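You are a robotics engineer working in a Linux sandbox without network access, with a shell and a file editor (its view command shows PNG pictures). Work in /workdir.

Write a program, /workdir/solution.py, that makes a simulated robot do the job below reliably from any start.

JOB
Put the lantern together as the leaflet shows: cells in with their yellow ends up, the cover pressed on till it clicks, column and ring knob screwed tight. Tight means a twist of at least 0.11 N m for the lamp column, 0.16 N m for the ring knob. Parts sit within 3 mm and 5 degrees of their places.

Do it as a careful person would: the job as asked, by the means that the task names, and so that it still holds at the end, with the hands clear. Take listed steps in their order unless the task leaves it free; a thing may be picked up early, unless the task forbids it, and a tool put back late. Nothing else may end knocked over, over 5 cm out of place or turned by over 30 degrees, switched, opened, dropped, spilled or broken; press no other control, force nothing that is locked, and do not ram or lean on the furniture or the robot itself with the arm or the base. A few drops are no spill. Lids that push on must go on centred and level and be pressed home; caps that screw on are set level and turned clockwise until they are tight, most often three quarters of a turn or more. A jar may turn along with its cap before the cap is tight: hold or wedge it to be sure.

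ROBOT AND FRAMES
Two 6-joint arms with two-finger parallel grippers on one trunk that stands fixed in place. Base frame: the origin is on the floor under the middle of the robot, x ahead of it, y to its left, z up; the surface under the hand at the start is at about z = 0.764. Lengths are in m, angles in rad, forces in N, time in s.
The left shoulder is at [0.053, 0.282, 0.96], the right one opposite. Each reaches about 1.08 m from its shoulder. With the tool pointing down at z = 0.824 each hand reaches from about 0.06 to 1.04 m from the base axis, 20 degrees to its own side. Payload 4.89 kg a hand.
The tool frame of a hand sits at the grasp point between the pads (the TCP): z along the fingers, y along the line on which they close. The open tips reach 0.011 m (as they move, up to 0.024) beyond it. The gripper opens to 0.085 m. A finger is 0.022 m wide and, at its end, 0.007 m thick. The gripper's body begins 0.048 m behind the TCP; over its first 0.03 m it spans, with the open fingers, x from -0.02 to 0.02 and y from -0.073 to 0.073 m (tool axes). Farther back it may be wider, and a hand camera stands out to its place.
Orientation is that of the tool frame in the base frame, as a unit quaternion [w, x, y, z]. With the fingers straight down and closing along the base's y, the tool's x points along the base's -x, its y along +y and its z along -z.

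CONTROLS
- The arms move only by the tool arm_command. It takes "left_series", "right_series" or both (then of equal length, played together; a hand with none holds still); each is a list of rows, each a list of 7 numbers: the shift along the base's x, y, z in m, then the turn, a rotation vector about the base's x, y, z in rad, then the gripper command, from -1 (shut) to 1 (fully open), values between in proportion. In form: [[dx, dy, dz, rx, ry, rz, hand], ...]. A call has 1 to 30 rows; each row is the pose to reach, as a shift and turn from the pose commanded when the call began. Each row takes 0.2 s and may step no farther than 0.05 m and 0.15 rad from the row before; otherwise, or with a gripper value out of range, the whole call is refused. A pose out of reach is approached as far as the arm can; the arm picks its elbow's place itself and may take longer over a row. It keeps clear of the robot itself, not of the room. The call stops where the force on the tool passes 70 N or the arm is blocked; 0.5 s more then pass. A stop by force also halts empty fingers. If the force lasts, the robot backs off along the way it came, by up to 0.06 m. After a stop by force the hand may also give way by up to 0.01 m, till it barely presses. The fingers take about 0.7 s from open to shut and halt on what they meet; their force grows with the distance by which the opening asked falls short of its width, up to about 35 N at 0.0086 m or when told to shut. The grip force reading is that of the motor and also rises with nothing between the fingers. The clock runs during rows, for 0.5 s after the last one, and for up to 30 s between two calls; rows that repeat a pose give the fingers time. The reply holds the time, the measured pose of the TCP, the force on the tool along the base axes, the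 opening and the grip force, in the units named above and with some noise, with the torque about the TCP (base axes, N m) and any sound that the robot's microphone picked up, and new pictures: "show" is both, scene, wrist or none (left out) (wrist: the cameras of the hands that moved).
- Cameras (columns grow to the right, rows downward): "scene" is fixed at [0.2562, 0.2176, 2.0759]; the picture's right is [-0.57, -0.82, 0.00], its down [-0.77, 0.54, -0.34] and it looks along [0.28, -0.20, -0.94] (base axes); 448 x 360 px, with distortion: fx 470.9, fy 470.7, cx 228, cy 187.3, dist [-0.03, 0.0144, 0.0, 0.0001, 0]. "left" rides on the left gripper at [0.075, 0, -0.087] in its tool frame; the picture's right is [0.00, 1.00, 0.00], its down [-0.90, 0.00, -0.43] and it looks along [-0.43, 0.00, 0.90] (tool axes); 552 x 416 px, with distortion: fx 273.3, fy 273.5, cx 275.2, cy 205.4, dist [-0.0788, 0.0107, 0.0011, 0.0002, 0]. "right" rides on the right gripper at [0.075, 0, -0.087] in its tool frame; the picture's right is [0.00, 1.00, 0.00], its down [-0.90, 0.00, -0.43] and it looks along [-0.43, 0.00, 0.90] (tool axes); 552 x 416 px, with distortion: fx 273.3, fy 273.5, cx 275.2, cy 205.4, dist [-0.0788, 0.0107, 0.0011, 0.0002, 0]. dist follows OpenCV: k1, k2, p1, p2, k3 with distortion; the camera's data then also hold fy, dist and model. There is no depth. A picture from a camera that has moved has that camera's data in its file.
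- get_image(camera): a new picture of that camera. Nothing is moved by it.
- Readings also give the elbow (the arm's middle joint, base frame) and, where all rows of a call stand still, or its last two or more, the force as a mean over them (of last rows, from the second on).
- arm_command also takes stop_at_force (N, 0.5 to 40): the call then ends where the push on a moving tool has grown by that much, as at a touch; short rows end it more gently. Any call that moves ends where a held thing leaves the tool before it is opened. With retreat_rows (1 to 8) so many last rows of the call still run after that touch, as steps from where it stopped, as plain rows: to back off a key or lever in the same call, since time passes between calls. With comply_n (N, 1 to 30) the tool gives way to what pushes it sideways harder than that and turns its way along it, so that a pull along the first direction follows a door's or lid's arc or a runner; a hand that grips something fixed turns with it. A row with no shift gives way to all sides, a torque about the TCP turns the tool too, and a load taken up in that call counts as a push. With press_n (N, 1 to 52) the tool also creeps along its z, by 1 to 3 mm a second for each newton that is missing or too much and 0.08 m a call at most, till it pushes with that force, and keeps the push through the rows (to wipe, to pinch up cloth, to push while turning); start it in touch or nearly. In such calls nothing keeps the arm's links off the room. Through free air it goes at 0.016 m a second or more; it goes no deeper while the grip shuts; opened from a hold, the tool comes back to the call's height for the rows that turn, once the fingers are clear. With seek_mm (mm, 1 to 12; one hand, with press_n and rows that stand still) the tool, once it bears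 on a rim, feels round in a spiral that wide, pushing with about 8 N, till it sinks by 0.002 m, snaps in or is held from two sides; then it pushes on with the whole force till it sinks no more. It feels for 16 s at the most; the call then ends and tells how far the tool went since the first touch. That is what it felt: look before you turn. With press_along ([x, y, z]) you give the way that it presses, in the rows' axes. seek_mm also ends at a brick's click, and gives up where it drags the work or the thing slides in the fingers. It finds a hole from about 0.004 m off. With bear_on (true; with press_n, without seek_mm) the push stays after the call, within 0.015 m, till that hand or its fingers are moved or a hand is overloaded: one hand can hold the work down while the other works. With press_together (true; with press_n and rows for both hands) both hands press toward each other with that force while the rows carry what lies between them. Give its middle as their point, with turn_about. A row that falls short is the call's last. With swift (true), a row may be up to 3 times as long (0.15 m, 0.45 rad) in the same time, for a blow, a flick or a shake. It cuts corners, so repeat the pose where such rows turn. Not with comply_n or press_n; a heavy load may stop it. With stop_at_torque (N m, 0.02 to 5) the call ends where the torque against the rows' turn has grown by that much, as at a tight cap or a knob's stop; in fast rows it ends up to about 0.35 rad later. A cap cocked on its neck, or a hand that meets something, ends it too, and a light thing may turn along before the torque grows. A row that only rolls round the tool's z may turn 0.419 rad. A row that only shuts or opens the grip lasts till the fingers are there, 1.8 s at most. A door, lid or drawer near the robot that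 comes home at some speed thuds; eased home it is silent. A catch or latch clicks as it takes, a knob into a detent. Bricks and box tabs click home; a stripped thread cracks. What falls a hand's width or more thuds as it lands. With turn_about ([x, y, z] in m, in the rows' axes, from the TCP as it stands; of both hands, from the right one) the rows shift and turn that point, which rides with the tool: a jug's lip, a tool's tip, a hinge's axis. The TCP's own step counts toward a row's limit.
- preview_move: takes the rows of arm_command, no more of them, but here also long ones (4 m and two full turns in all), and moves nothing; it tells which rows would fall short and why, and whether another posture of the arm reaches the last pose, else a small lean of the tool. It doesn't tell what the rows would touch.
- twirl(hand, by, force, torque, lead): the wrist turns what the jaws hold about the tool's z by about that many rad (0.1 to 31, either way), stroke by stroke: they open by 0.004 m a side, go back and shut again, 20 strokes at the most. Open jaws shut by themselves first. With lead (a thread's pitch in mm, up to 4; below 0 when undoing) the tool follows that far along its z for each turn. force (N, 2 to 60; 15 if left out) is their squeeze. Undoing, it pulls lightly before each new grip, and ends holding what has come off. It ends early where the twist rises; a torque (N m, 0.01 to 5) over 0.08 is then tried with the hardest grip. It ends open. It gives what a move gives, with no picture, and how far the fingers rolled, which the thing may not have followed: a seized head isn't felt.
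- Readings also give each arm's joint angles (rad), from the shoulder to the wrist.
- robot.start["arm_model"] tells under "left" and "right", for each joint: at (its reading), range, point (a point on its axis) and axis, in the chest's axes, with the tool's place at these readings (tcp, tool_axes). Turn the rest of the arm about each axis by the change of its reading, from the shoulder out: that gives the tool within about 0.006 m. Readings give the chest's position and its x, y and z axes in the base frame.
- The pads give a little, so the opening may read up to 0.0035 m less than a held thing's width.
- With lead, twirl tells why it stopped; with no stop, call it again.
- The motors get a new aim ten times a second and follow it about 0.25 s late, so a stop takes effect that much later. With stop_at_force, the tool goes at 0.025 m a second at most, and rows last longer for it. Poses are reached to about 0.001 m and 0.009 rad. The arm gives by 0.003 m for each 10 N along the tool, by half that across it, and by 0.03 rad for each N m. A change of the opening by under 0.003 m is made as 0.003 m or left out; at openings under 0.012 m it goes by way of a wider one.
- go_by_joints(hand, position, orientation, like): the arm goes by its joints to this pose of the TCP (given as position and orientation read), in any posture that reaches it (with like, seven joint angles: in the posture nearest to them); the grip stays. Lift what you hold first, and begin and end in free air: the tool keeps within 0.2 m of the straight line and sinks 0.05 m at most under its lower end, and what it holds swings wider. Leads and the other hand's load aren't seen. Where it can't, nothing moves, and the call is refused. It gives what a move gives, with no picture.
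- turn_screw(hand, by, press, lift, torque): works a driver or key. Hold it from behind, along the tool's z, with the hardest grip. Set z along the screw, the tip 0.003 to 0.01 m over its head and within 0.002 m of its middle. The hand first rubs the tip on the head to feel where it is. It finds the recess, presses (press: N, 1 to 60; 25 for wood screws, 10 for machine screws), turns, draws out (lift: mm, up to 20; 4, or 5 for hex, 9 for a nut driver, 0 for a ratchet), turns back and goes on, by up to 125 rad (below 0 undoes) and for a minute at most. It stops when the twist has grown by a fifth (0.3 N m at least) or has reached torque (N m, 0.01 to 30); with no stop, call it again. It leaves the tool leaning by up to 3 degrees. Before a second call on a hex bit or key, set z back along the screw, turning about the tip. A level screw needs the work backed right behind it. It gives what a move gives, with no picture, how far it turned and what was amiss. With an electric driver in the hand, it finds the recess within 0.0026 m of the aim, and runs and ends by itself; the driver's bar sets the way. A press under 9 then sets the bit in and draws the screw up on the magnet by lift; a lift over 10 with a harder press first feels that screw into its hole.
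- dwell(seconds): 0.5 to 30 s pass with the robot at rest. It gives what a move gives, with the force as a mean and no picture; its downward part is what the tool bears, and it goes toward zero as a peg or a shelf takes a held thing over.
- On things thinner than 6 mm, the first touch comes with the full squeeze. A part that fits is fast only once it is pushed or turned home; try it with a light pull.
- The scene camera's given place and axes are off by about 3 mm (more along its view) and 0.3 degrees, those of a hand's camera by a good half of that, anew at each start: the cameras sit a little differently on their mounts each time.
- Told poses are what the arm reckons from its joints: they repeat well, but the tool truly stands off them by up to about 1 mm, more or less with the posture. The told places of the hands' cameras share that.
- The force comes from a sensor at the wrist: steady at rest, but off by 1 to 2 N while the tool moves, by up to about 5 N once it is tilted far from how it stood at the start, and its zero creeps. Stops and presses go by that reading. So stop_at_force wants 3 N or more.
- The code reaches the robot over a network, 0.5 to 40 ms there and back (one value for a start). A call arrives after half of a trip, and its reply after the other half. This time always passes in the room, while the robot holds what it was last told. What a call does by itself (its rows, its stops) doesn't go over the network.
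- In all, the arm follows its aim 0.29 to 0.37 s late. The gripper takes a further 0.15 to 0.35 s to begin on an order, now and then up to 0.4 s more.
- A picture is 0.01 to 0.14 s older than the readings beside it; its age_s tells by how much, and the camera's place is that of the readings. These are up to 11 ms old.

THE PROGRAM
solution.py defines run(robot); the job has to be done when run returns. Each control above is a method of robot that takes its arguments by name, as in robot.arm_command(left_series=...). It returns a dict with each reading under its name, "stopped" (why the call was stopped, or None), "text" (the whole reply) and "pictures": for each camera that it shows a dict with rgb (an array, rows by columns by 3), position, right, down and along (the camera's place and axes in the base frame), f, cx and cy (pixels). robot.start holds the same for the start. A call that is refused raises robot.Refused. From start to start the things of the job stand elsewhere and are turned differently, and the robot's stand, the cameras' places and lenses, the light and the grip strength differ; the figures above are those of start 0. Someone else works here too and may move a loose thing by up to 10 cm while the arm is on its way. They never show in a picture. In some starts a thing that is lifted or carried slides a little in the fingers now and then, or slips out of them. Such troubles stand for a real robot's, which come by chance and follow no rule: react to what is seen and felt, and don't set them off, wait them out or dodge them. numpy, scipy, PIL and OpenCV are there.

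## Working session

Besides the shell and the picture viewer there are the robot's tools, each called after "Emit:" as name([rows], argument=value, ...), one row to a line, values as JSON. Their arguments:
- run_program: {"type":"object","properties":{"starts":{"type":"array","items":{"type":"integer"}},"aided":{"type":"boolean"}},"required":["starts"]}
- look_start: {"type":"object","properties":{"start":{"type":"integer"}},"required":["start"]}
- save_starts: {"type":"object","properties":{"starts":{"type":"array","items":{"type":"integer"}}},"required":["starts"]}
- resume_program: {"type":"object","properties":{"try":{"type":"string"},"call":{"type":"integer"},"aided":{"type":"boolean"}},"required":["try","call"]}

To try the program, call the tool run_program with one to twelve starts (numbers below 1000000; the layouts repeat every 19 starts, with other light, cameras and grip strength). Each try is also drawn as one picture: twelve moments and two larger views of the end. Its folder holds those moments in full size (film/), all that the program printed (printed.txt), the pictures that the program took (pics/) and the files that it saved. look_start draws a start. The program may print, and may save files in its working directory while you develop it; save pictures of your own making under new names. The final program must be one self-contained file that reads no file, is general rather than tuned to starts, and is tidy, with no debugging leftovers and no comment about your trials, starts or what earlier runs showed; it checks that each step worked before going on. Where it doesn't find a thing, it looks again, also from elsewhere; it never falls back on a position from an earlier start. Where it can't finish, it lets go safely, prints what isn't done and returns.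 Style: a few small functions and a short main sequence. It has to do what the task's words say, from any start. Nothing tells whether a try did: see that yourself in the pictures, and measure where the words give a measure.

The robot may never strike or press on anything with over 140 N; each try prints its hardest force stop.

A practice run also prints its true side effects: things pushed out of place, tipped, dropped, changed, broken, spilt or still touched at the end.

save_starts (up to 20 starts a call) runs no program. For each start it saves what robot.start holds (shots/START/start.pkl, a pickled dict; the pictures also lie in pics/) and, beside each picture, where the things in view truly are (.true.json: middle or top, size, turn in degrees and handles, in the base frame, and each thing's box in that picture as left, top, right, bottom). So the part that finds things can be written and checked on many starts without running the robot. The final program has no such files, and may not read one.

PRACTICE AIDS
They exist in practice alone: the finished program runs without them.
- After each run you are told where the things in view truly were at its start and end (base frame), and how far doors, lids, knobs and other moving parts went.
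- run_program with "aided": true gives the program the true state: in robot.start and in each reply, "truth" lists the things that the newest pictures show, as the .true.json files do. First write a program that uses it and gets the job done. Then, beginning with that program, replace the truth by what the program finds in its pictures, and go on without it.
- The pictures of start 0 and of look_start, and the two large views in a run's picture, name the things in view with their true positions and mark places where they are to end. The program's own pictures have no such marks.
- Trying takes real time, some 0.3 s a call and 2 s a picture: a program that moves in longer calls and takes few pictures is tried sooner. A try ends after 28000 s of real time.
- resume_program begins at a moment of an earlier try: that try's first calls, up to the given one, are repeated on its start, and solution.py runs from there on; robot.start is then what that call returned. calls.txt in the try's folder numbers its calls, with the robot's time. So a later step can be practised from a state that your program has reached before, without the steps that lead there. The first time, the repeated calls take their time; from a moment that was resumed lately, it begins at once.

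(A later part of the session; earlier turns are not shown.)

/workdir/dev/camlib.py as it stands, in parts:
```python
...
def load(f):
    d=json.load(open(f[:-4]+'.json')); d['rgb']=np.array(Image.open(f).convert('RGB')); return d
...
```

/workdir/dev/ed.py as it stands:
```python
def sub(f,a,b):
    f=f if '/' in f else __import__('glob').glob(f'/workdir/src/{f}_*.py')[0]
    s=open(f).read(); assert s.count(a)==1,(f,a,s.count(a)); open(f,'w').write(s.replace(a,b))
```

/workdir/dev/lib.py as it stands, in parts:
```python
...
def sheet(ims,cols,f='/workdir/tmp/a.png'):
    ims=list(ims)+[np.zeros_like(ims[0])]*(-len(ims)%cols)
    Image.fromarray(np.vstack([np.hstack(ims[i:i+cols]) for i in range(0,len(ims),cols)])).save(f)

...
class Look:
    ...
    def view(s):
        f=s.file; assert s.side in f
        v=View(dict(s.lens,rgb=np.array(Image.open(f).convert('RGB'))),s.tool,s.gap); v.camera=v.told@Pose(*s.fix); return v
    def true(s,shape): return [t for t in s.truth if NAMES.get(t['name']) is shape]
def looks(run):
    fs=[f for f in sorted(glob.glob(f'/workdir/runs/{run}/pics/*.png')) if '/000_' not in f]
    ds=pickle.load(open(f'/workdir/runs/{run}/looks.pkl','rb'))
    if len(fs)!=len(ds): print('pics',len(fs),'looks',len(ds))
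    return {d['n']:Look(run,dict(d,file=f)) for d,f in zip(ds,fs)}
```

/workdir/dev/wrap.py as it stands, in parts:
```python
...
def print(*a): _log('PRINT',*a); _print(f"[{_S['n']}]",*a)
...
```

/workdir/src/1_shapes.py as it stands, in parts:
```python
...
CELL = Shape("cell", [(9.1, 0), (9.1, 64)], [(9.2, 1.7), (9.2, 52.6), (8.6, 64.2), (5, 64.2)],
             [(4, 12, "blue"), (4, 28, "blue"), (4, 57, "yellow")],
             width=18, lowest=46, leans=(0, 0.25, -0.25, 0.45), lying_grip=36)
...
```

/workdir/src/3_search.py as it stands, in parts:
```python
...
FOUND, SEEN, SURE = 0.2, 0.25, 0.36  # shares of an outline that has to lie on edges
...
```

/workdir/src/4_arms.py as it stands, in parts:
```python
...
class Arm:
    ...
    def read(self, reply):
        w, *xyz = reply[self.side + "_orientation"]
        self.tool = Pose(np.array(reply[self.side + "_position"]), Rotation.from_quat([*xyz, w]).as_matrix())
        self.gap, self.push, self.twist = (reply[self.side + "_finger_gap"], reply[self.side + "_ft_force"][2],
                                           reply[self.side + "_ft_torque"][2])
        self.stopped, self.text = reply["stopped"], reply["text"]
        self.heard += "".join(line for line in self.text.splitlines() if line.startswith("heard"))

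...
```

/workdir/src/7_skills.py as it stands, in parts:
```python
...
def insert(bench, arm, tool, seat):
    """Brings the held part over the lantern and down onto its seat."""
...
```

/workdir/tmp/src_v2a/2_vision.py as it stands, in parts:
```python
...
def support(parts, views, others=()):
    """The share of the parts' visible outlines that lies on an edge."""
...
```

```bash
cd /workdir && cat src/7_skills.py; cat dev/wrap.py; cat dev/ed.py; cat dev/show.sh; cat dev/lib.py
```

```text
# ---------------------------------------------------------------- the steps

THREAD_PLAY = 0.004  # a part that is not yet screwed home rests this much over its seat
# How far over its seat a part may come to a stop; a cell or the cone is guided there, and settles when let go.
SHORTFALL = {CELL: 0.036, COVER: 0.007, COLUMN: 0.007, CONE: 0.07, GLOBE: 0.008, HOOD: 0.004, KNOB: 0.007}
TIGHTENING = {COLUMN: (0.24, 0.025), KNOB: (0.3, 0.06)}  # twist to aim for, turn per step
BRACE_GAP = 0.064
TRIES = 5


def take(bench, plan):
    """Comes down on the part, looking twice, and grips it. Gives the way up that clears its place."""
    arm, part = plan.arm, plan.part
    bench.park(bench.other(arm))
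    arm.grip = part.shape.width + APPROACH
    bench.travel(arm, plan.pick.shifted(way_in(part, plan.pick, HOVER)))
    bench.follow_part(part, arm.look())
    arm.slide(plan.pick.shifted(way_in(part, plan.pick)))
    bench.follow_part(part, arm.look())
    if arm.touch(plan.pick, force=6):
        raise Trouble(f"the fingers met something over the {part.shape.name}")
    arm.set_grip(0.0)
    if abs(arm.gap - part.shape.width) > 0.003:
        raise Trouble(f"the fingers did not close on the {part.shape.name}")
    arm.held, arm.heard = Part(part.shape, plan.pick.inverse() @ part.pose), ""
    bench.loose.remove(part)
    return UP * np.linalg.norm(way_in(part, plan.pick))


def gauge(arm, view):
    """Updates where the part sits in the fingers: as it was gripped, unless it has clearly slid or tipped."""
    tool = view.tool
    part, pads = Part(arm.held.shape, tool @ arm.held.pose), tool.world([0, 0, 0.012])
    ray = unit(part.middle - view.camera.p)
    axes = np.c_[np.cross(tool.R[:, 1], ray), tool.R[:, 1], ray]

    def fit(guess, leeway):
        sigma = np.r_[0.001 * leeway, 0.0004, 0.0008 * leeway, 0.008, 0.015 * leeway, 0.008, 0.2]
        x = adjust(lambda x: ([moved(guess, x, axes, pads)], None), sigma, [view], reaches=(4, 3, 2, 1.5, 1.5))
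        found = moved(guess, x, axes, pads)
        slid, tipped = np.linalg.norm([found.middle - part.middle, found.pose.axis - part.pose.axis], axis=1)
        found.score = support([found], [view]) - 0.01 * leeway - 6 * slid - 0.8 * tipped
        return found

    guesses = [nudged(moved(part, np.array([0, 0, depth, 0, tip, 0, 0]), axes, pads), [view], (), 0.008, axes.T[:1])
               for depth in np.linspace(-0.0075, 0.0075, 7) for tip in np.linspace(-0.12, 0.12, 7)]
    guesses.sort(key=lambda guess: -guess.score)
    best = max([fit(part, 1)] + [fit(guess, 5) for guess in guesses[:8]], key=lambda found: found.score)
    arm.held.pose = tool.inverse() @ best.pose
    return best


def aimed(arm, tool, target):
    """The planned tool pose, mended so that the held part comes to the target."""
    R = swing(tool.R @ arm.held.pose.axis, target.axis) @ tool.R
    return Pose(target.p - R @ arm.held.pose.p, R)


def withdraw(arm, top):
    """Straight up until the fingertips are over this height."""
    tips = arm.tool.world(hand_points(arm.gap, 2)[0])[:, 2].min()
    arm.slide(arm.tool.shifted(UP * max(top + 0.01 - tips, 0.01)))


def set_down(bench, arm, tool, target):
    """Puts the held part down, by touch."""
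    bench.travel(arm, aimed(arm, tool, target).shifted(UP * 0.025))
    gauge(arm, arm.look())
    goal = aimed(arm, tool, target)
    arm.slide(goal.shifted(UP * 0.02))
    arm.touch(goal.shifted(UP * -0.015), force=4)
    part = Part(arm.held.shape, arm.tool @ arm.held.pose)
    arm.let_go()
    bench.loose.append(bench.table.settled(part, 0.2, 0.006) or part)
    withdraw(arm, part.skin[:, 2].max())


def sight(bench, arm, tool, seat):
    """Holds the part over the lantern and finds both in a picture; a wide part is first held beside it."""
    offsets = [UP * (bench.lantern_top + ABOVE - bench.seat(seat).p[2])]
    if arm.held.shape.radius > 0.04:
        goal, cloud = aimed(arm, tool, bench.seat(seat)), bench.cloud(arm)
        asides = [offsets[0] + tool.R @ aside * [1, 1, 0]
                  for aside in ([-0.08, 0, 0], [0, 0.1, 0], [0, -0.1, 0], [0.08, 0, 0])]
        risks = [min(arm.risk(goal.shifted(aside), arm.gap, cloud, bench.table), 9) for aside in asides]
        offsets.insert(0, asides[np.argmin(np.round(np.add(risks, 0.3)))])
    for offset in offsets:
        bench.travel(arm, aimed(arm, tool, bench.seat(seat)).shifted(offset))
        view = arm.look()
        bench.follow_lantern(view, [gauge(arm, view)])
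    return aimed(arm, tool, bench.seat(seat)), offsets[-1]


def lower(arm, goal):
    """Lowers the held part, feeling for the opening if it stands on a rim. True if it comes to its seat."""
    for feel in (False, True):
        if feel:
            arm.press(8, 2, seek_mm=3)
            arm.ease()
        below = arm.tool.shifted(UP * (goal.p[2] - 0.006 - arm.tool.p[2]))
        if arm.touch(below) and arm.tool.p[2] - goal.p[2] < SHORTFALL[arm.held.shape]:
            return True
    return False


def insert(bench, arm, tool, seat):
    """Brings the held part over the lantern and down onto its seat."""
    for _ in range(3):
        goal, way = sight(bench, arm, tool, seat)
        arm.slide(goal.shifted(way - UP * 0.002))
        if lower(arm, goal):
            return
        arm.slide(arm.tool.shifted(UP * (goal.p[2] + way[2] - arm.tool.p[2])))
    raise Trouble(f"the {arm.held.shape.name} does not go onto its seat")


def press_home(arm):
    for force in (25, 40):
        arm.press(force, 10)
        arm.ease()
        if "snap" in arm.heard or "click" in arm.heard:
            return
    arm.let_go()
    raise Trouble("the cover did not click")


@contextmanager
def braced(bench, arm):
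    """Holds the lantern still: the open fingers straddle it and bear on the cover's shoulder."""
    other, options = bench.other(arm), []
    rolled = [other.skin(other.tool @ spun(angle)) for angle in np.arange(1, 8) * np.pi / 4]
    for bearing, lean in itertools.product(np.arange(24) * np.pi / 12, (1.0, 1.1)):
        R = tool_frame(bearing, lean)
        tool = Pose(bench.seat(SHOULDER).p + UP * 0.008 - R @ [0.011, 0, tip_depth(BRACE_GAP)], R)
        options.append((0.0, tool, heading(bearing) * 0.08, (tool, heading(bearing) * 0.08)))
    choice = cheapest(bench, arm, np.vstack([bench.cloud(arm), *rolled]), options, BRACE_GAP)[1]
    if not choice:
        raise Trouble("the other hand can't get at the lantern to hold it")
    (tool, way), arm.grip = choice, BRACE_GAP
    bench.travel(arm, tool.shifted(way))
    try:
        arm.slide(tool)
        if not arm.touch(tool.shifted(UP * -0.018), force=4):
            raise Trouble("the other hand did not meet the cover")
        arm.press(15, 3, bear_on=True)
        yield
    finally:
        arm.ease()
        arm.slide(tool)
        arm.slide(tool.shifted(way))


def tighten(arm, shape):
    """Turns on in small steps, with a full grip, until the twist is there; a little less will do if the pads slip."""
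    aim, step = TIGHTENING[shape]
    for twist in (aim, 0.9 * aim, 0.8 * aim):
        if arm.roll(arm.tool) > 0.3:
            arm.follow(arm.sweep(arm.tool, arm.tool @ spun(-np.pi)))
        arm.command(np.zeros((4, 6)))
        idle = arm.twist
        arm.set_grip(0.0)
        while arm.twist - idle < twist and arm.roll(arm.tool) < MAX_ROLL - step:
            arm.command([[0, 0, 0, 0, 0, -step]] * 4)
        tight = arm.twist - idle >= twist
        arm.set_grip(shape.width + RELEASE)
        if tight:
            return
    raise Trouble(f"the {shape.name} does not come tight")


def screw(bench, arm, seat):
    """Takes a fresh, centred grip, runs the part down its thread and tightens it."""
    shape = arm.held.shape
    with braced(bench, bench.other(arm)):
        arm.let_go()
        centre = bench.seat(seat).p + UP * (THREAD_PLAY + standing_grasp(shape, 0).p[2])
        arm.slide(Pose(centre, swing(arm.tool.axis, -UP) @ arm.tool.R))
        for _ in range(3):
            arm.call(arm.robot.twirl, hand=arm.side, by=12, force=15, torque=0.2, lead=1.25)
            if "twist" in arm.text:
                return tighten(arm, shape)
    raise Trouble(f"the {shape.name} turns without taking the thread")


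def fasten(bench, arm, seat):
    """Makes the seated part fast, lets go and checks that it is there."""
    shape = arm.held.shape
    if shape is COVER:
        press_home(arm)
    if shape in TIGHTENING:
        screw(bench, arm, seat)
    else:
        arm.let_go()
    withdraw(arm, max(bench.lantern_top, bench.seat(seat).p[2] + shape.length) + 0.01)
    bench.confirm(Part(shape, bench.seat(seat)), arm.look())


def carry(bench, shape, seat):
    """One carry of a part of this shape; True if that has put it on the lantern. After trouble it is put back."""
    def off_seat(part):
        return np.linalg.norm(part.pose.p - bench.seat(seat).p)

    parts = sorted((part for part in bench.loose if part.shape is shape), key=lambda part: (part.lying, off_seat(part)))
    plans = (plan_carry(bench, part, bench.seat(seat)) for part in parts)
    plan, direct = next((choice for choice in plans if choice[0]), (None, False))
    if not plan:
        raise Trouble(f"no {shape.name} is found that can be taken")
    arm, way_up = plan.arm, take(bench, plan)
    try:
        if not direct or off_seat(plan.part) > 0.007 or not lower(arm, aimed(arm, arm.tool, bench.seat(seat))):
            arm.slide(arm.tool.shifted(way_up))
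            if not direct:
                set_down(bench, arm, plan.tool, plan.target)
                return False
            insert(bench, arm, plan.tool, seat)
        fasten(bench, arm, seat)
        return True
    finally:
        if arm.held:
            set_down(bench, arm, plan.pick, plan.part.pose)


def clear_hands(bench):
    """Lets down what is still held, opens the fingers and lifts the hands."""
    for arm in bench.arms:
        if arm.held:
            arm.held = None
            arm.touch(arm.tool.shifted(UP * -0.25))
        if arm.grip == 0:
            arm.set_grip(arm.gap + APPROACH)
        if arm.tool.p[2] < 0.95:
            arm.play(between(arm.tool, arm.tool.shifted(UP * 0.04)))


def install(bench, shape, seat):
    """Brings one part to its seat, by way of other places if need be; after trouble it looks again."""
    for _ in range(TRIES):
        try:
            if not bench.surveyed:
                bench.survey()
            if any(carry(bench, shape, seat) for _ in range(4)):
                return True
        except Trouble as trouble:
            print(f"Trouble with the {shape.name}: {trouble}.")
            clear_hands(bench)
            bench.surveyed = False
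            if bench.lantern:
                bench.loose.insert(0, Part(shape, bench.seat(seat)))
    return False


# Each part with the place of its foot in the base's frame, in the leaflet's order.
SHOULDER = (0, 0, 0.077)
STEPS = [(CELL, (*socket / 1000, 0.006)) for socket in SOCKETS] + [
    (COVER, (0, 0, 0.04)), (COLUMN, (0, 0, 0.089)), (CONE, (0, 0, 0.089)),
    (GLOBE, SHOULDER), (HOOD, (0, 0, 0.166)), (KNOB, (0, 0, 0.192))]


def run(robot):
    bench = Bench(robot, [shape for shape, _ in STEPS])
    try:
        for shape, seat in STEPS:
            if not install(bench, shape, seat):
                break
        for arm in bench.arms:
            bench.park(arm)
    except Trouble as trouble:
        print(f"The hands could not be taken clear: {trouble}.")
    missing = ", ".join(shape.name for shape in bench.wanted)
    print(f"Not on the lantern: {missing}." if missing else "The lantern is together.")


# ======== development logging
import pickle, time, traceback
_N={'rechargeable cell':CELL,'lantern base':BASE,'battery cover':COVER,'lamp column':COLUMN,'reflector cone':CONE,'lantern globe':GLOBE,'lantern hood':HOOD,'ring knob':KNOB}
_S={'truth':[], 'looks':[], 'log':[], 'n':0, 'clock':0}
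def _log(*a): _S['log'].append(f"[{_S['n']} {_S['clock']:.0f}s] "+' '.join(str(x) for x in a))
def _r(v,k=1000,d=1): return np.round(np.asarray(v)*k,d).tolist()
def _err(part):
    c=[t for t in _S['truth'] if _N.get(t['name']) is part.shape]
    if not c: return ''
    t=min(c,key=lambda t:np.linalg.norm(t['centre']-part.middle))
    return f"err {_r(part.middle-t['centre'])} tilt {np.degrees(np.arccos(min(1,abs(part.pose.axis[2])))):.1f}/{t['tilt']}"
class _Robot:
    def __init__(s,r): s._r=r; s.start=r.start; s.Refused=r.Refused
    def __getattr__(s,name):
        f=getattr(s._r,name)
        def g(**k):
            r=f(**k); _S['n']+=1; _S['clock']=r.get('clock',_S['clock'])
            if name=='get_image': _S['truth']=r.get('truth') or []
            else:
                side=k.get('hand') or ('left' if 'left_series' in k else 'right')
                odd=[l[:170] for l in r['text'].split('\n') if not l.startswith(('left','right','chest','clock')) and 'force on the tool changed' not in l]
                opts={a:b for a,b in k.items() if 'series' not in a}
                if odd or opts: _log('   ',name,side[0],opts,'p',_r(r[side+'_position']),'F',r[side+'_ft_force'],'gap',r[side+'_finger_gap'],'STOP' if r['stopped'] else '',odd)
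                elif len(k[side+'_series'])==4 and k[side+'_series'][0]==k[side+'_series'][3]: _S['log'][-1]+=f" {r[side+'_ft_torque'][2]}"
            return r
        return g
def _wrap(owner,name,after):
    f=owner[name] if isinstance(owner,dict) else getattr(owner,name)
    def g(*a,**k):
        r=f(*a,**k); after(r,*a); return r
    owner.__setitem__(name,g) if isinstance(owner,dict) else setattr(owner,name,g)
_G=globals()
def _look(v,arm):
    B=_S['bench']; P=lambda ps:[(p.shape.name,p.pose.p,p.pose.R) for p in ps]
    _S['looks'].append(dict(n=_S['n'],side=arm.side,p=arm.tool.p,R=arm.tool.R,gap=arm.gap,fix=(arm.camera_fix.p,arm.camera_fix.R),truth=_S['truth'],
        lens={k:x for k,x in v.lens.items() if k!='rgb'},held=P([arm.held] if arm.held else []),lantern=P(B.lantern),loose=P(B.loose)))
_wrap(Arm,'look',_look)
_wrap(Bench,'__init__',lambda r,b,*a:_S.__setitem__('bench',b))
_wrap(Bench,'survey',lambda r,b:_log('survey',' '.join('%s %.2f%s'%(p.shape.name,p.score,'~'*bool(p.lying)) for p in b.loose)))
_wrap(Bench,'calibrate',lambda r,b,a:_log('calib',a.side,_r(a.camera_fix.p),_r(Rotation.from_matrix(a.camera_fix.R).as_rotvec()),_err(b.lantern[0])))
_wrap(Bench,'refit',lambda r,b,p,*a:_log('  refit',p.shape.name,'%.2f'%r.score,'moved',_r(r.middle-p.middle),_err(r)))
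_wrap(_G,'fit_stack',lambda r,s,v,o=():_log('  lantern','%.2f'%r[0],'last %.2f'%max([support([Part(p.shape,p.pose@spun(a*np.pi/12))],v,[*o,*r[1][:-1]]) for p in r[1][-1:] for a in range(12 if p.shape is KNOB else 1)],default=0),_r(r[1][0].pose.p),_err(r[1][0])))
_wrap(_G,'gauge',lambda r,a,v:_log('  gauge','%.2f'%r.score,_r(a.held.pose.p),'ax',_r(a.held.pose.axis,1,3),_err(r)))
_wrap(_G,'plan_carry',lambda r,b,p,s:_log('plan',p.shape.name,r[0] and (r[0].arm.side,round(float(r[0].cost),2),'direct' if r[1] else _r(r[0].target.p,1,3),'hand',_r((r[0].grasp.inverse()@resting_frame(p).inverse()@p.pose).p))))
_wrap(_G,'sight',lambda r,b,a,t,s:_log('  goal',_r(r[0].p)))
_print=print
def print(*a): _log('PRINT',*a); _print(f"[{_S['n']}]",*a)
_run=run
def run(robot):
    t0=time.time(); c0=time.process_time()
    try: _run(_Robot(robot))
    except Exception: print(traceback.format_exc()[-900:])
    _print('calls',_S['n'],'clock',round(_S['clock']),'real',round(time.time()-t0),'cpu',round(time.process_time()-c0))
    open('log.txt','w').write('\n'.join(_S['log'])+'\n'); pickle.dump(_S['looks'],open('looks.pkl','wb'))
def sub(f,a,b):
    f=f if '/' in f else __import__('glob').glob(f'/workdir/src/{f}_*.py')[0]
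    s=open(f).read(); assert s.count(a)==1,(f,a,s.count(a)); open(f,'w').write(s.replace(a,b))
#!/bin/sh
awk -v a=$2 -v b=$3 '{n=substr($1,2)+0; if(n>=a&&n<=b) print}' /workdir/runs/$1/log.txt | cut -c1-${4:-210}
import glob, pickle, json, sys, time
src=''.join(open(f).read() for f in sorted(glob.glob('/workdir/src/[0-9]*.py')))
exec(compile(src,'solution','exec'))
from PIL import Image
NAMES={'rechargeable cell':CELL,'lantern base':BASE,'battery cover':COVER,'lamp column':COLUMN,'reflector cone':CONE,'lantern globe':GLOBE,'lantern hood':HOOD,'ring knob':KNOB}
def true_part(t,board=None):
    s=NAMES[t['name']]; y=np.radians(t['yaw']); c=np.array(t['centre'])
    if t['tilt']>60: R=turn(UP*y)@turn([np.radians(t['tilt']),0,0])
    elif t['tilt']>2 and board is not None:
        d=c[:2]-board[:2]; k=np.argmax(np.abs(d)-BOARD_HALF); o=np.zeros(3); o[k]=np.sign(d[k])
        R=turn(np.cross(UP,o)*np.radians(t['tilt']))
    else: R=turn(UP*(y+(np.pi/2 if s is BASE else 0)))
    return Part(s,Pose(c-R[:,2]*t['size'][2]/2,R))
def draw(view,parts,others=(),scale=3,half=70,centre=None):
    im=cv2.resize(np.ascontiguousarray(view.lens['rgb']),None,fx=scale,fy=scale,interpolation=cv2.INTER_CUBIC)
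    for p in parts:
        _,px,n=contour(view,p,[o for o in [*others,*parts] if o is not p])
        for u in px: cv2.circle(im,tuple(np.round((u+0.5)*scale-0.5).astype(int).tolist()),1,(0,255,0),-1)
    if half is None: return im[::-1,::-1]
    c=view.project((parts[0].middle if centre is None else centre)[None])[0]*scale
    return cv2.getRectSubPix(im,(int(2*half*scale),)*2,tuple(c.tolist()))[::-1,::-1]
def sheet(ims,cols,f='/workdir/tmp/a.png'):
    ims=list(ims)+[np.zeros_like(ims[0])]*(-len(ims)%cols)
    Image.fromarray(np.vstack([np.hstack(ims[i:i+cols]) for i in range(0,len(ims),cols)])).save(f)

import os
SH={s.name:s for s in NAMES.values()}
class Look:
    def __init__(s,run,d):
        s.__dict__.update(d); s.run=run
        P=lambda ps:[Part(SH[n],Pose(p,R)) for n,p,R in ps]
        s.held,s.lantern,s.loose=P(d['held']),P(d['lantern']),P(d['loose'])
        s.tool=Pose(d['p'],d['R'])
    @cached_property
    def view(s):
        f=s.file; assert s.side in f
        v=View(dict(s.lens,rgb=np.array(Image.open(f).convert('RGB'))),s.tool,s.gap); v.camera=v.told@Pose(*s.fix); return v
    def true(s,shape): return [t for t in s.truth if NAMES.get(t['name']) is shape]
def looks(run):
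    fs=[f for f in sorted(glob.glob(f'/workdir/runs/{run}/pics/*.png')) if '/000_' not in f]
    ds=pickle.load(open(f'/workdir/runs/{run}/looks.pkl','rb'))
    if len(fs)!=len(ds): print('pics',len(fs),'looks',len(ds))
    return {d['n']:Look(run,dict(d,file=f)) for d,f in zip(ds,fs)}
```

```bash
cd /workdir; python - <<'E'
import sys; sys.path.insert(0,'dev')
from ed import sub
sub('5','reaches=(5, 4, 3, 2, 1.5, 1.5)))\n        if min(support(lantern, [view]) for view in views) < 0.3:','reaches=(16, 12, 10, 8, 6, 5, 4, 3, 2, 1.5, 1.5)))\n        if min(support(lantern, [view]) for view in views) < SURE:')
E
ls runs | tail -12; cat dev/plan_test.py; dev/show.sh 023_start17 0 400 | head -70
```

```text
021_start14
022_start5
023_start15
023_start16
023_start17
023_start18
023_start19
023_start20
023_start21
023_start22
023_start23
023_start25
# kinematic dry run of the planner on the saved layouts
exec(open('/workdir/dev/lib.py').read())
class Fake:
    Refused=KeyError
    def __init__(s,k): s.start=pickle.load(open(f'shots/{k}/start.pkl','rb'))
def play(self,poses,**o):
    prev=self.tool
    for p in poses:
        d=np.linalg.norm(p.p-prev.p); a=np.linalg.norm(Rotation.from_matrix(p.R@prev.R.T).as_rotvec())
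        if d>0.048 or a>0.135: print('   STEP',round(d,3),round(a,3))
        prev=p
    self.tool=poses[-1]; self.gap=self.held.shape.width if self.held else self.grip; self.stopped=None; return True
Arm.play=play
def layout(k,rng=None):
    T={}
    for f in glob.glob(f'shots/{k}/pics/*.true.json'):
        t=json.load(open(f)); t=t if isinstance(t,list) else t['things']
        for x in t: T[x['name'],tuple(x['centre'])]=x
    T=list(T.values()); b=np.array([x for x in T if 'base' in x['name']][0]['centre']); bt=b+[0.01,0,0]
    parts=[true_part(t,bt) for t in T if t['name'] in NAMES]
    for p in parts:
        if p.shape is CELL and p.lying and p.pose.axis@(p.middle-bt)<0: p.pose=Pose(p.middle+p.pose.axis*0.032,turn(UP*np.pi)@p.pose.R)
    B=Bench(Fake(k),[s for s,_ in STEPS]); t=B.table
    t.board=upright(bt,BOARD_Z); t.leaflet=t.board@Pose(np.array([0.185,0,-0.008]),turn([0,0.5,0]))
    t.leaflet.p[1]={-0.08:-0.035,0.12:0.04}.get(round(bt[1],2),bt[1])
    t.clutter=np.vstack([t.leaflet.world([(0,y,z) for y in np.linspace(-1,1,38)*0.22 for z in np.arange(0,0.31,0.012)]),*[t.board.world(table_grid(0.016,m,h).reshape(-1,3)) for m,h in HOLDERS],
      *[t.board.world(table_grid(0.05,m,h)[::2,::2].reshape(-1,3)) for m,h in (((0.17,0.47),(0.07,0.05)),((0,-0.47),(0.15,0.015)),((0.14,-0.47),(0.03,0.05)))]])
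    B.lantern=[p for p in parts if p.shape is BASE]; B.loose=[t.settled(p) or p for p in parts if p.shape is not BASE]
    for a in B.arms: a.tool=a.rest
    return B
def dry(B):
    o=''
    for shape,seat in STEPS:
        for n in range(4):
            parts=sorted((p for p in B.loose if p.shape is shape),key=lambda p:p.lying)
            plan,direct=next((c for c in (plan_carry(B,p,B.seat(seat)) for p in parts) if c[0]),(None,False))
            if not plan: return o+' NOPLAN '+shape.name
            a,part=plan.arm,plan.part
            o+=' %s%s%s:%.1f'%(shape.name[:3],'' if direct else '~',a.side[0].upper(),plan.cost)+('/%.2f'%np.arccos(-plan.tool.axis[2]) if direct and plan.tool.axis[2]>-0.99 and shape is not CONE else '')
            try:
                B.park(B.other(a)); a.grip=shape.width+APPROACH; tool=resting_frame(part)@plan.grasp
                B.travel(a,tool.shifted(way_in(part,tool,HOVER))); a.held=Part(shape,tool.inverse()@part.pose); B.loose.remove(part); a.grip=0; a.gap=shape.width
                a.tool=tool.shifted(UP*np.linalg.norm(way_in(part,tool)))
                goal=aimed(a,plan.tool,plan.target)
                B.travel(a,goal.shifted(UP*(B.lantern_top+ABOVE-plan.target.p[2] if direct else 0.025))); a.tool=goal
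                new=Part(shape,goal@a.held.pose)
                if direct and shape in TIGHTENING:
                    h=B.other(a); h.touch=lambda *x,**k:True; h.press=lambda *x,**k:None
                    out=brace(B,h); o+='(%.1f)'%np.arctan2(*(out[1].p-out[0].p)[1::-1]); h.tool=out[1]
                a.held=None; a.grip=a.gap=shape.width+RELEASE
                (B.lantern if direct else B.loose).append(new); withdraw(B,a,B.lantern_top+0.01 if direct else new.skin[:,2].max())
            except Trouble as e: return o+f' TROUBLE {e}'
            if direct: break
        else: return o+' LOOP'
    return o
if __name__=='__main__':
  for k in map(int,sys.argv[1:]):
    t0=time.time(); print(k,dry(layout(k)),round(time.time()-t0),flush=True)
[18 24s]   lantern 0.60 last 0.60 [683.2, 18.0, 772.0] err [0.2, -2.0, -0.0] tilt 0.0/0
[28 40s] calib right [0.7, 0.7, 0.7] [4.1, 4.6, 2.1] err [-0.0, 0.2, 0.2] tilt 0.0/0
[39 62s] calib left [0.6, 0.9, -2.2] [1.4, 1.8, 0.9] err [0.6, -0.6, 0.5] tilt 0.0/0
[39 62s] survey hood 0.77 cover 0.54 cell 0.71 cell 0.67 cell 0.60 column 0.68 knob 0.61~ cone 0.56 globe 0.42
[39 62s] plan cell ('left', 0.71, 'direct', 'hand', [0.0, 0.0, 70.6])
[42 79s]   refit cell 0.72 moved [1.0, -0.4, 0.0] err [0.9, -0.7, 0.0] tilt 0.0/0
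[44 80s]   refit cell 0.69 moved [0.3, -0.3, -0.0] err [1.2, -1.1, 0.0] tilt 0.1/0
[45 82s]     arm_command l {'stop_at_force': 6} p [575.2, 47.5, 842.1] F [-0.1, -0.3, 0.2] gap 0.0385  []
[51 88s]   gauge 0.69 [0.3, 0.0, 70.4] ax [-0.005, -0.005, -1.0] err [1.1, -0.8, -0.6] tilt 0.4/0
[51 88s]   lantern 0.69 last 0.69 [683.9, 19.4, 772.5] err [0.9, -0.6, 0.5] tilt 0.0/0
[51 88s]   goal [671.9, 40.4, 848.9]
[53 92s]     arm_command l {'stop_at_force': 5} p [672.0, 40.5, 848.2] F [0.2, -0.4, 1.2] gap 0.0179 STOP []
[56 94s]   lantern 0.68 last 0.60 [683.3, 19.4, 772.5] err [0.3, -0.6, 0.5] tilt 0.0/0
[56 94s] plan cell ('left', 0.69, 'direct', 'hand', [0.0, -0.0, 70.6])
[60 98s]   refit cell 0.73 moved [1.2, -0.5, 0.1] err [1.2, -0.8, 0.1] tilt 0.0/0
[62 100s]   refit cell 0.71 moved [-0.4, 0.1, 0.1] err [0.9, -0.7, 0.2] tilt 0.1/0
[63 101s]     arm_command l {'stop_at_force': 6} p [582.9, 215.2, 843.3] F [0.1, 0.0, 1.0] gap 0.038  []
[67 106s]     arm_command l {} p [670.3, -0.8, 945.7] F [-0.3, 0.1, 0.2] gap 0.0 STOP ['heard: thud', 'stopped in row 6 (left hand): the held thing left the tool; the commanded pose is now the measured one']
[67 106s] PRINT Trouble with the cell: the cell slipped out of the fingers.
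[86 130s]   lantern 0.56 last 0.63 [682.3, 20.4, 772.5] err [-0.7, 0.4, 0.5] tilt 0.0/0
[86 130s]   refit hood 0.79 moved [-0.2, 0.3, -0.2] err [-0.0, -0.0, -0.3] tilt 0.0/0
[86 130s]   refit cover 0.53 moved [0.1, 0.0, -0.7] err [0.3, -0.5, -0.2] tilt 0.1/0
[86 130s]   refit cell 0.00 moved [-15.0, -15.0, 0.0] err [-13.5, -57.5, 0.5] tilt 0.0/0
[86 130s]   refit cell 0.68 moved [-0.4, 0.3, -0.1] err [-0.2, 0.0, -0.1] tilt 0.0/0
[86 130s]   refit column 0.72 moved [0.3, 0.3, -0.3] err [0.3, 0.5, -0.3] tilt 0.1/0
[86 130s]   refit knob 0.63 moved [-2.4, -0.8, 0.1] err [-0.4, 0.7, -0.6] tilt 90.0/90
[86 130s]   refit cone 0.60 moved [0.5, -0.3, -0.0] err [0.3, -0.5, -0.0] tilt 0.0/0
[86 130s]   refit globe 0.49 moved [0.5, 0.1, -0.4] err [0.4, 0.3, 0.1] tilt 0.2/0
[86 130s] survey hood 0.80 cover 0.53 cell 0.68 cell 0.53 column 0.72 knob 0.63~ cone 0.60 globe 0.49
[86 130s] plan cell ('left', 0.75, 'direct', 'hand', [0.0, 0.0, 70.6])
[90 150s]   refit cell 0.70 moved [1.3, -0.8, 0.1] err [1.3, -0.6, 0.1] tilt 0.0/0
[92 152s]   refit cell 0.74 moved [0.3, 0.2, 0.1] err [1.6, -0.4, 0.2] tilt 0.1/0
[93 153s]     arm_command l {'stop_at_force': 6} p [642.5, 73.4, 842.6] F [-0.8, 0.0, 0.2] gap 0.0377  []
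[96 157s]     arm_command l {} p [641.9, 73.7, 945.9] F [-0.3, -0.5, -0.4] gap 0.0 STOP ['stopped in row 2 (left hand): the held thing left the tool; the commanded pose is now the measured one']
[96 157s] PRINT Trouble with the cell: the cell slipped out of the fingers.
[115 180s]   lantern 0.66 last 0.70 [682.4, 19.8, 772.5] err [-0.6, -0.2, 0.5] tilt 0.0/0
[115 180s]   refit hood 0.75 moved [-0.0, -0.2, 0.1] err [-0.1, -0.3, 0.1] tilt 0.0/0
[115 180s]   refit cover 0.53 moved [-0.5, -0.1, -0.5] err [-0.2, -0.6, 0.0] tilt 0.1/0
[115 180s]   refit cell 0.00 moved [-15.0, -15.0, 0.0] err [-14.4, -56.5, 0.5] tilt 0.0/0
[115 180s]   refit cell 0.70 moved [0.5, -0.4, -0.1] err [0.3, -0.4, -0.1] tilt 0.0/0
[115 180s]   refit column 0.72 moved [-0.3, -0.3, -0.1] err [-0.0, 0.2, -0.1] tilt 0.0/0
[115 180s]   refit knob 0.66 moved [-0.4, -0.4, 0.2] err [-0.8, 0.3, -0.5] tilt 90.0/90
[115 180s]   refit cone 0.73 moved [-0.4, 0.6, -0.4] err [-0.0, -0.0, -0.4] tilt 0.0/0
[115 180s]   refit globe 0.51 moved [-0.3, -0.2, -0.2] err [0.1, 0.1, 0.3] tilt 0.1/0
[115 180s] survey hood 0.75 cover 0.53 cell 0.70 cell 0.62~ column 0.73 knob 0.66~ cone 0.73 globe 0.51
[115 180s] plan cell ('left', 0.67, 'direct', 'hand', [0.0, 0.0, 70.6])
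[119 199s]   refit cell 0.72 moved [1.1, -0.1, 0.1] err [1.4, -0.6, 0.1] tilt 0.0/0
[121 200s]   refit cell 0.70 moved [-0.3, -0.2, 0.0] err [1.1, -0.8, 0.1] tilt 0.1/0
[122 202s]     arm_command l {'stop_at_force': 6} p [573.2, 298.3, 841.8] F [-0.6, 0.3, 0.2] gap 0.038  []
[128 210s]   gauge 0.62 [-0.4, 1.0, 70.0] ax [-0.005, -0.013, -1.0] err [0.9, -0.9, -0.8] tilt 0.8/1
[128 210s]   lantern 0.72 last 0.65 [683.5, 19.6, 772.5] err [0.5, -0.4, 0.5] tilt 0.0/0
[128 210s]   goal [671.3, -1.0, 848.5]
[130 215s]     arm_command l {'stop_at_force': 5} p [672.0, -1.7, 847.7] F [0.0, 0.8, 0.8] gap 0.0185 STOP []
[133 217s]   lantern 0.70 last 0.63 [683.5, 19.6, 772.5] err [0.5, -0.4, 0.5] tilt 0.0/0
[133 217s] plan cell None
[133 217s] PRINT Trouble with the cell: no cell is found that can be taken.
[151 243s]   lantern 0.64 last 0.66 [682.7, 20.2, 772.5] err [-0.3, 0.2, 0.5] tilt 0.0/0
[151 243s]   refit hood 0.75 moved [0.2, 0.4, -0.0] err [0.1, 0.1, -0.1] tilt 0.0/0
[151 243s]   refit cover 0.55 moved [0.2, 0.0, -0.4] err [-0.0, -0.5, 0.1] tilt 0.1/0
[151 243s]   refit cell 0.00 moved [-15.0, -15.0, 0.0] err [21.5, 6.1, 0.5] tilt 0.0/0
[151 243s]   refit cell 0.62 moved [0.4, 0.4, 0.2] err [1.2, 0.9, 0.3] tilt 90.0/90
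[151 243s]   refit column 0.73 moved [0.2, 0.2, -0.1] err [0.2, 0.4, -0.1] tilt 0.0/0
[151 243s]   refit knob 0.67 moved [0.3, 0.4, 0.4] err [-0.5, 0.7, -0.3] tilt 90.0/90
[151 243s]   refit cone 0.72 moved [0.1, 0.3, -0.3] err [0.1, 0.3, -0.3] tilt 0.0/0
[151 243s]   refit globe 0.51 moved [0.1, 0.4, -0.1] err [0.2, 0.5, 0.4] tilt 0.1/0
[151 243s] survey hood 0.75 cover 0.55 cell 0.63~ column 0.73 knob 0.67~ cone 0.72 globe 0.51
[151 243s] plan cell None
[151 243s] PRINT Trouble with the cell: no cell is found that can be taken.
[169 282s]   lantern 0.65 last 0.64 [682.7, 20.0, 772.6] err [-0.3, 0.0, 0.6] tilt 0.0/0
[169 282s]   refit hood 0.75 moved [-0.1, -0.3, 0.0] err [0.0, -0.2, -0.0] tilt 0.0/0
```

```bash
cd /workdir && grep -H -B1 "slipped out" runs/0*/log.txt | grep -v "^--" | sed 's/runs\///; s/\/log.txt//; s/the held thing left the tool; the commanded pose is now the measured one//' | cut -c1-220; ls runs/023_start17; sed -n 1,5p runs/023_start17/calls.txt | cut -c1-200
```

```text
018_start7-[120 189s]     arm_command l {} p [894.1, 268.7, 869.2] F [-0.4, 1.0, -0.5] gap 0.0237 STOP ['stopped in row 1 (left hand): ']
018_start7:[120 189s] PRINT Trouble with the cover: the cover slipped out of the fingers.
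019_start7-[84 133s]     arm_command l {} p [797.2, 386.2, 816.5] F [1.2, -2.0, 0.1] gap 0.0 STOP ['stopped in row 1 (left hand): ']
019_start7:[84 133s] PRINT Trouble with the cell: the cell slipped out of the fingers.
023_start15-[195 396s]     arm_command r {} p [574.2, -42.1, 1056.2] F [0.5, 0.5, 0.6] gap 0.0107 STOP ['stopped in row 5 (right hand): ']
023_start15:[195 396s] PRINT Trouble with the globe: the globe slipped out of the fingers.
023_start17-[67 106s]     arm_command l {} p [670.3, -0.8, 945.7] F [-0.3, 0.1, 0.2] gap 0.0 STOP ['heard: thud', 'stopped in row 6 (left hand): ']
023_start17:[67 106s] PRINT Trouble with the cell: the cell slipped out of the fingers.
023_start17-[96 157s]     arm_command l {} p [641.9, 73.7, 945.9] F [-0.3, -0.5, -0.4] gap 0.0 STOP ['stopped in row 2 (left hand): ']
023_start17:[96 157s] PRINT Trouble with the cell: the cell slipped out of the fingers.
023_start19-[49 90s]     arm_command l {} p [671.2, -8.9, 898.8] F [1.0, 0.9, 0.3] gap 0.0 STOP ['stopped in row 6 (left hand): ']
023_start19:[49 90s] PRINT Trouble with the cell: the cell slipped out of the fingers.
023_start19-[113 211s]     arm_command r {} p [560.4, -9.0, 870.8] F [0.0, 0.0, -1.0] gap 0.0 STOP ['stopped in row 1 (right hand): ']
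023_start19:[113 211s] PRINT Trouble with the cell: the cell slipped out of the fingers.
023_start21-[105 165s]     arm_command r {} p [882.8, -35.4, 901.6] F [1.0, 0.7, -0.8] gap 0.0191 STOP ['stopped in row 3 (right hand): ']
023_start21:[105 165s] PRINT Trouble with the cover: the cover slipped out of the fingers.
023_start21-[195 382s]     arm_command r {} p [618.3, -299.3, 999.2] F [1.1, 0.1, -0.5] gap 0.0328 STOP ['heard: thud', 'stopped in row 5 (right hand): ']
023_start21:[195 382s] PRINT Trouble with the cone: the cone slipped out of the fingers.
calls.txt
film
film.png
log.txt
looks.pkl
pics
printed.txt
solution.py
1 3.8 s arm_command
2 5.0 s arm_command
3 5.1 s get_image
4 7.1 s arm_command
5 7.2 s get_image
```

```bash
cd /workdir && for r in runs/019* runs/023*; do echo "$r: $(grep -v '^calls' $r/printed.txt | sed 's/Trouble with the//' | tr '\n' '|' | cut -c1-420)"; done
```

```text
runs/019_start11: [342] The lantern is together.|
runs/019_start12: [194]  cone: the cone is no longer where it was.|[350] The lantern is together.|
runs/019_start14: [348] The lantern is together.|
runs/019_start5: [279] The lantern is together.|
runs/019_start7: [84]  cell: the cell slipped out of the fingers.|[346] The lantern is together.|
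runs/019_start9: [295] The lantern is together.|
runs/023_start15: [195]  globe: the globe slipped out of the fingers.|[342] The lantern is together.|
runs/023_start16: [28]  cell: the base is not where it was seen.|[57]  cell: the base is not where it was seen.|[358] The lantern is together.|
runs/023_start17: [67]  cell: the cell slipped out of the fingers.|[96]  cell: the cell slipped out of the fingers.|[133]  cell: no cell is found that can be taken.|[151]  cell: no cell is found that can be taken.|[169]  cell: no cell is found that can be taken.|[187]  cell: no cell is found that can be taken.|[205]  cell: no cell is found that can be taken.|[206] Not on the lantern: cell, cover, column, cone, globe, hood, knob.|
runs/023_start18: [285] The lantern is together.|
runs/023_start19: [49]  cell: the cell slipped out of the fingers.|[113]  cell: the cell slipped out of the fingers.|[229]  cover: the cover is no longer where it was.|[481] The lantern is together.|
runs/023_start20: [315] The lantern is together.|
runs/023_start21: [105]  cover: the cover slipped out of the fingers.|[195]  cone: the cone slipped out of the fingers.|[341] The lantern is together.|
runs/023_start22: [335] The lantern is together.|
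runs/023_start23: [313] The lantern is together.|
runs/023_start25: [287] The lantern is together.|
```

View /workdir/start0/pics/000_scene.png

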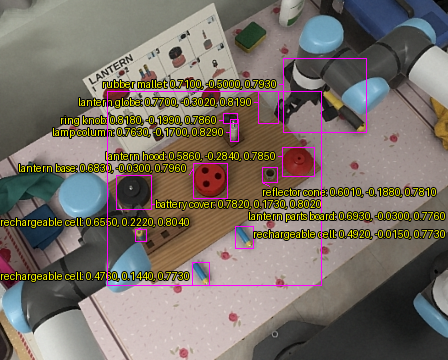

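```bash
cd /workdir && dev/show.sh 023_start19 45 140 170 | grep -v "refit \(hood\|cover\|column\|knob\|cone\|globe\)"; python - <<'E'
import json,glob
t=json.load(open('shots/0/pics/000_scene.true.json')); t=t if isinstance(t,list) else t['things']
for x in t: print(x['name'],x['size'],x.get('tilt'))
E
```

```text
[45 85s]     arm_command l {'stop_at_force': 6} p [655.5, 222.5, 843.0] F [0.5, 0.2, -0.2] gap 0.0381  []
[49 90s]     arm_command l {} p [671.2, -8.9, 898.8] F [1.0, 0.9, 0.3] gap 0.0 STOP ['stopped in row 6 (left hand): the held thing left the tool; the commanded pose is no
[49 90s] PRINT Trouble with the cell: the cell slipped out of the fingers.
[68 116s]   lantern 0.62 last 0.62 [683.1, -29.6, 772.0] err [0.1, 0.4, -0.0] tilt 0.0/0
[68 116s]   refit cell 0.00 moved [-15.0, -15.0, 0.0] err [-7.4, -101.2, 6.0] tilt 0.0/0
[68 116s]   refit cell 0.68 moved [0.3, -0.1, 0.6] err [1.8, 0.8, 0.7] tilt 90.0/90
[68 116s]   refit cell 0.69 moved [0.0, -0.1, 0.3] err [1.6, 0.5, 0.4] tilt 90.0/90
[86 155s]   lantern 0.62 last 0.62 [682.9, -29.3, 772.0] err [-0.1, 0.7, -0.0] tilt 0.0/0
[86 155s]   refit cell 0.68 moved [0.1, -0.8, -0.1] err [1.7, -0.3, -0.0] tilt 90.0/90
[86 155s]   refit cell 0.62 moved [0.0, 0.3, 0.1] err [1.8, 1.1, 0.2] tilt 90.0/90
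[86 155s] survey hood 0.80 cover 0.47 cell 0.69~ cell 0.62~ column 0.80 knob 0.73~ cone 0.67 globe 0.55
[86 155s] plan cell ('right', 1.09, [0.56, -0.009, 0.772], 'hand', [25.1, -0.0, 52.4])
[90 182s]   refit cell 0.65 moved [-0.9, -1.0, 0.0] err [0.9, 0.1, 0.1] tilt 90.0/90
[92 183s]   refit cell 0.68 moved [-0.1, -0.1, 0.0] err [0.8, 0.0, 0.2] tilt 90.0/90
[93 185s]     arm_command r {'stop_at_force': 6} p [470.2, -13.9, 791.4] F [1.1, -0.1, -0.3] gap 0.0385  []
[99 196s]   gauge 0.66 [25.1, 0.7, 52.2] ax [-0.7, -0.004, -0.715] err [-0.8, 0.9, -0.7] tilt 0.6/1
[101 198s]     arm_command r {'stop_at_force': 4} p [544.1, -18.5, 826.4] F [1.4, 0.3, 1.3] gap 0.0178 STOP []
[103 201s] plan cell ('right', 0.72, 'direct', 'hand', [0.0, -0.0, 70.6])
[107 205s]   refit cell 0.73 moved [0.2, 0.0, 0.0] err [0.3, 0.2, 0.0] tilt 0.0/0
[109 206s]   refit cell 0.74 moved [0.0, -0.3, -0.0] err [0.3, -0.1, 0.0] tilt 0.1/0
[110 208s]     arm_command r {'stop_at_force': 6} p [560.5, -8.9, 842.6] F [-0.1, -0.6, 0.1] gap 0.0381  []
[113 211s]     arm_command r {} p [560.4, -9.0, 870.8] F [0.0, 0.0, -1.0] gap 0.0 STOP ['stopped in row 1 (right hand): the held thing left the tool; the commanded pose i
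[113 211s] PRINT Trouble with the cell: the cell slipped out of the fingers.
[134 240s]   lantern 0.64 last 0.64 [683.0, -29.9, 772.0] err [-0.0, 0.1, -0.0] tilt 0.0/0
[134 240s]   refit cell 0.00 moved [-15.0, -15.0, 0.0] err [93.0, 20.5, 29.0] tilt 0.0/90
[134 240s]   refit cell 0.65 moved [0.2, 0.7, 0.2] err [1.9, 0.5, 0.3] tilt 90.0/90
[134 240s] survey hood 0.69 cover 0.51 cell 0.68~ cell 0.65~ cell 0.54 column 0.68 knob 0.67~ cone 0.57 globe 0.50
[134 240s] plan cell ('left', 0.74, 'direct', 'hand', [0.0, 0.0, 70.6])
[138 262s]   refit cell 0.63 moved [0.6, 0.0, 0.0] err [1.1, 0.3, 0.0] tilt 0.1/0
[140 263s]   refit cell 0.67 moved [-0.3, 0.0, -0.0] err [0.8, 0.3, -0.0] tilt 0.1/0
rechargeable cell [0.018, 0.018, 0.065] 0
rechargeable cell [0.018, 0.018, 0.065] 90
rechargeable cell [0.018, 0.018, 0.065] 90
reflector cone [0.043, 0.043, 0.018] 0
lantern globe [0.056, 0.056, 0.095] 0
lantern hood [0.09, 0.09, 0.026] 0
battery cover [0.096, 0.096, 0.061] 0
lamp column [0.024, 0.024, 0.114] 0
ring knob [0.032, 0.028, 0.045] 90
lantern base [0.096, 0.096, 0.048] 0
lantern parts board [0.6, 0.33, 0.024] 0
rubber mallet [0.319, 0.101, 0.058] 0
```

```bash
cd /workdir && cat dev/survey_test.py; cat > tmp/t1.py <<'E'
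exec(open('/workdir/dev/lib.py').read())
L=looks('023_start19')
ks=[k for k in L if 49<k<=68]
print(ks)
for k in ks: print(k,[ (t['centre'],t['tilt']) for t in L[k].true(CELL)])
sheet([np.array(L[k].view.lens['rgb'])[::-1,::-1] for k in ks[:8]][2:8],3)
E
OMP_NUM_THREADS=1 python tmp/t1.py
```

```text
# replays every first pass of a survey of the logged runs, searching afresh
import sys; sys.path.insert(0,'/workdir/dev')
from lib import *
ORDER=[HOOD, COVER, CELL, COLUMN, KNOB, CONE, GLOBE]
def surveys(L):
    ls=list(L.values()); k=0
    while k<len(ls):
        g=ls[k:k+8]
        if len(g)==8 and all(abs(l.p[2]-1.06)<.003 and l.gap>.08 for l in g): yield g,ls[min(k+8,len(ls)-1)]; k+=8
        else: k+=1
def one(run):
    L=looks(run); last=list(L.values()); fix={s:[l.fix for l in last if l.side==s][-1] for s in('left','right')}; table=Table(); out=[]
    for g,nxt in surveys(L):
        t0=time.process_time()
        for l in g: l.fix=fix[l.side]
        views=[l.view for l in g]
        if not table.board: table.find(views); lantern=[l for l in last if l.loose][0].lantern
        else: lantern=nxt.lantern
        T=[]
        for l in g:
            for t in l.truth:
                if t['name'] in NAMES and not any(u['name']==t['name'] and np.linalg.norm(np.subtract(u['centre'],t['centre']))<.005 for u in T): T.append(t)
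        T=[t for t in T if np.linalg.norm((t['centre']-lantern[0].pose.p)[:2])>.04]
        known=list(lantern); row=[]
        for s in ORDER:
            ts=[t for t in T if NAMES[t['name']] is s]
            if not ts: continue
            fs=search(s,views,table,known,len(ts)+1); ru=fs[len(ts):]; fs=fs[:len(ts)]; known+=fs
            row+=['!!MISS '+s.name]*(len(ts)-len(fs))
            for f in fs:
                t=min(ts,key=lambda t:np.linalg.norm(t['centre']-f.middle)); e=(f.middle-t['centre'])*1000
                tilt=np.degrees(np.arccos(min(1,f.pose.axis[2]))); bad=np.linalg.norm(e)>4 or abs(tilt-t['tilt'])>3
                row.append(f"{s.name[:4]} {f.score:.2f}"+(f" !!{np.round(e).tolist()} {tilt:.0f}/{t['tilt']}" if bad else ''))
            if ru: row.append('(%.2f)'%ru[0].score)
        out.append(f"{run[4:]}@{g[0].n} {time.process_time()-t0:.0f}s "+' '.join(row))
        for l in g: del l.view
    return '\n'.join(out)
if __name__=='__main__':
    from multiprocessing import Pool
    cv2.setNumThreads(1)
    with Pool(2) as p:
        for r in p.imap(one,[r for r in sorted(os.listdir('/workdir/runs')) if any(r.startswith(a) for a in sys.argv[1:])]): print(r,flush=True)
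[53, 55, 57, 59, 62, 64, 66, 68]
53 [([0.664, 0.077, 0.804], 0), ([0.492, -0.015, 0.773], 90), ([0.476, 0.144, 0.773], 90)]
55 [([0.664, 0.077, 0.804], 0), ([0.492, -0.015, 0.773], 90), ([0.476, 0.144, 0.773], 90)]
57 [([0.664, 0.077, 0.804], 0), ([0.492, -0.015, 0.773], 90), ([0.476, 0.144, 0.773], 90)]
59 [([0.664, 0.077, 0.804], 0), ([0.492, -0.015, 0.773], 90), ([0.476, 0.144, 0.773], 90)]
62 [([0.664, 0.077, 0.804], 0), ([0.492, -0.015, 0.773], 90), ([0.476, 0.144, 0.773], 90)]
64 [([0.664, 0.077, 0.804], 0), ([0.492, -0.015, 0.773], 90), ([0.476, 0.144, 0.773], 90)]
66 [([0.664, 0.077, 0.804], 0), ([0.492, -0.015, 0.773], 90), ([0.476, 0.144, 0.773], 90)]
68 [([0.664, 0.077, 0.804], 0), ([0.492, -0.015, 0.773], 90), ([0.476, 0.144, 0.773], 90)]
```

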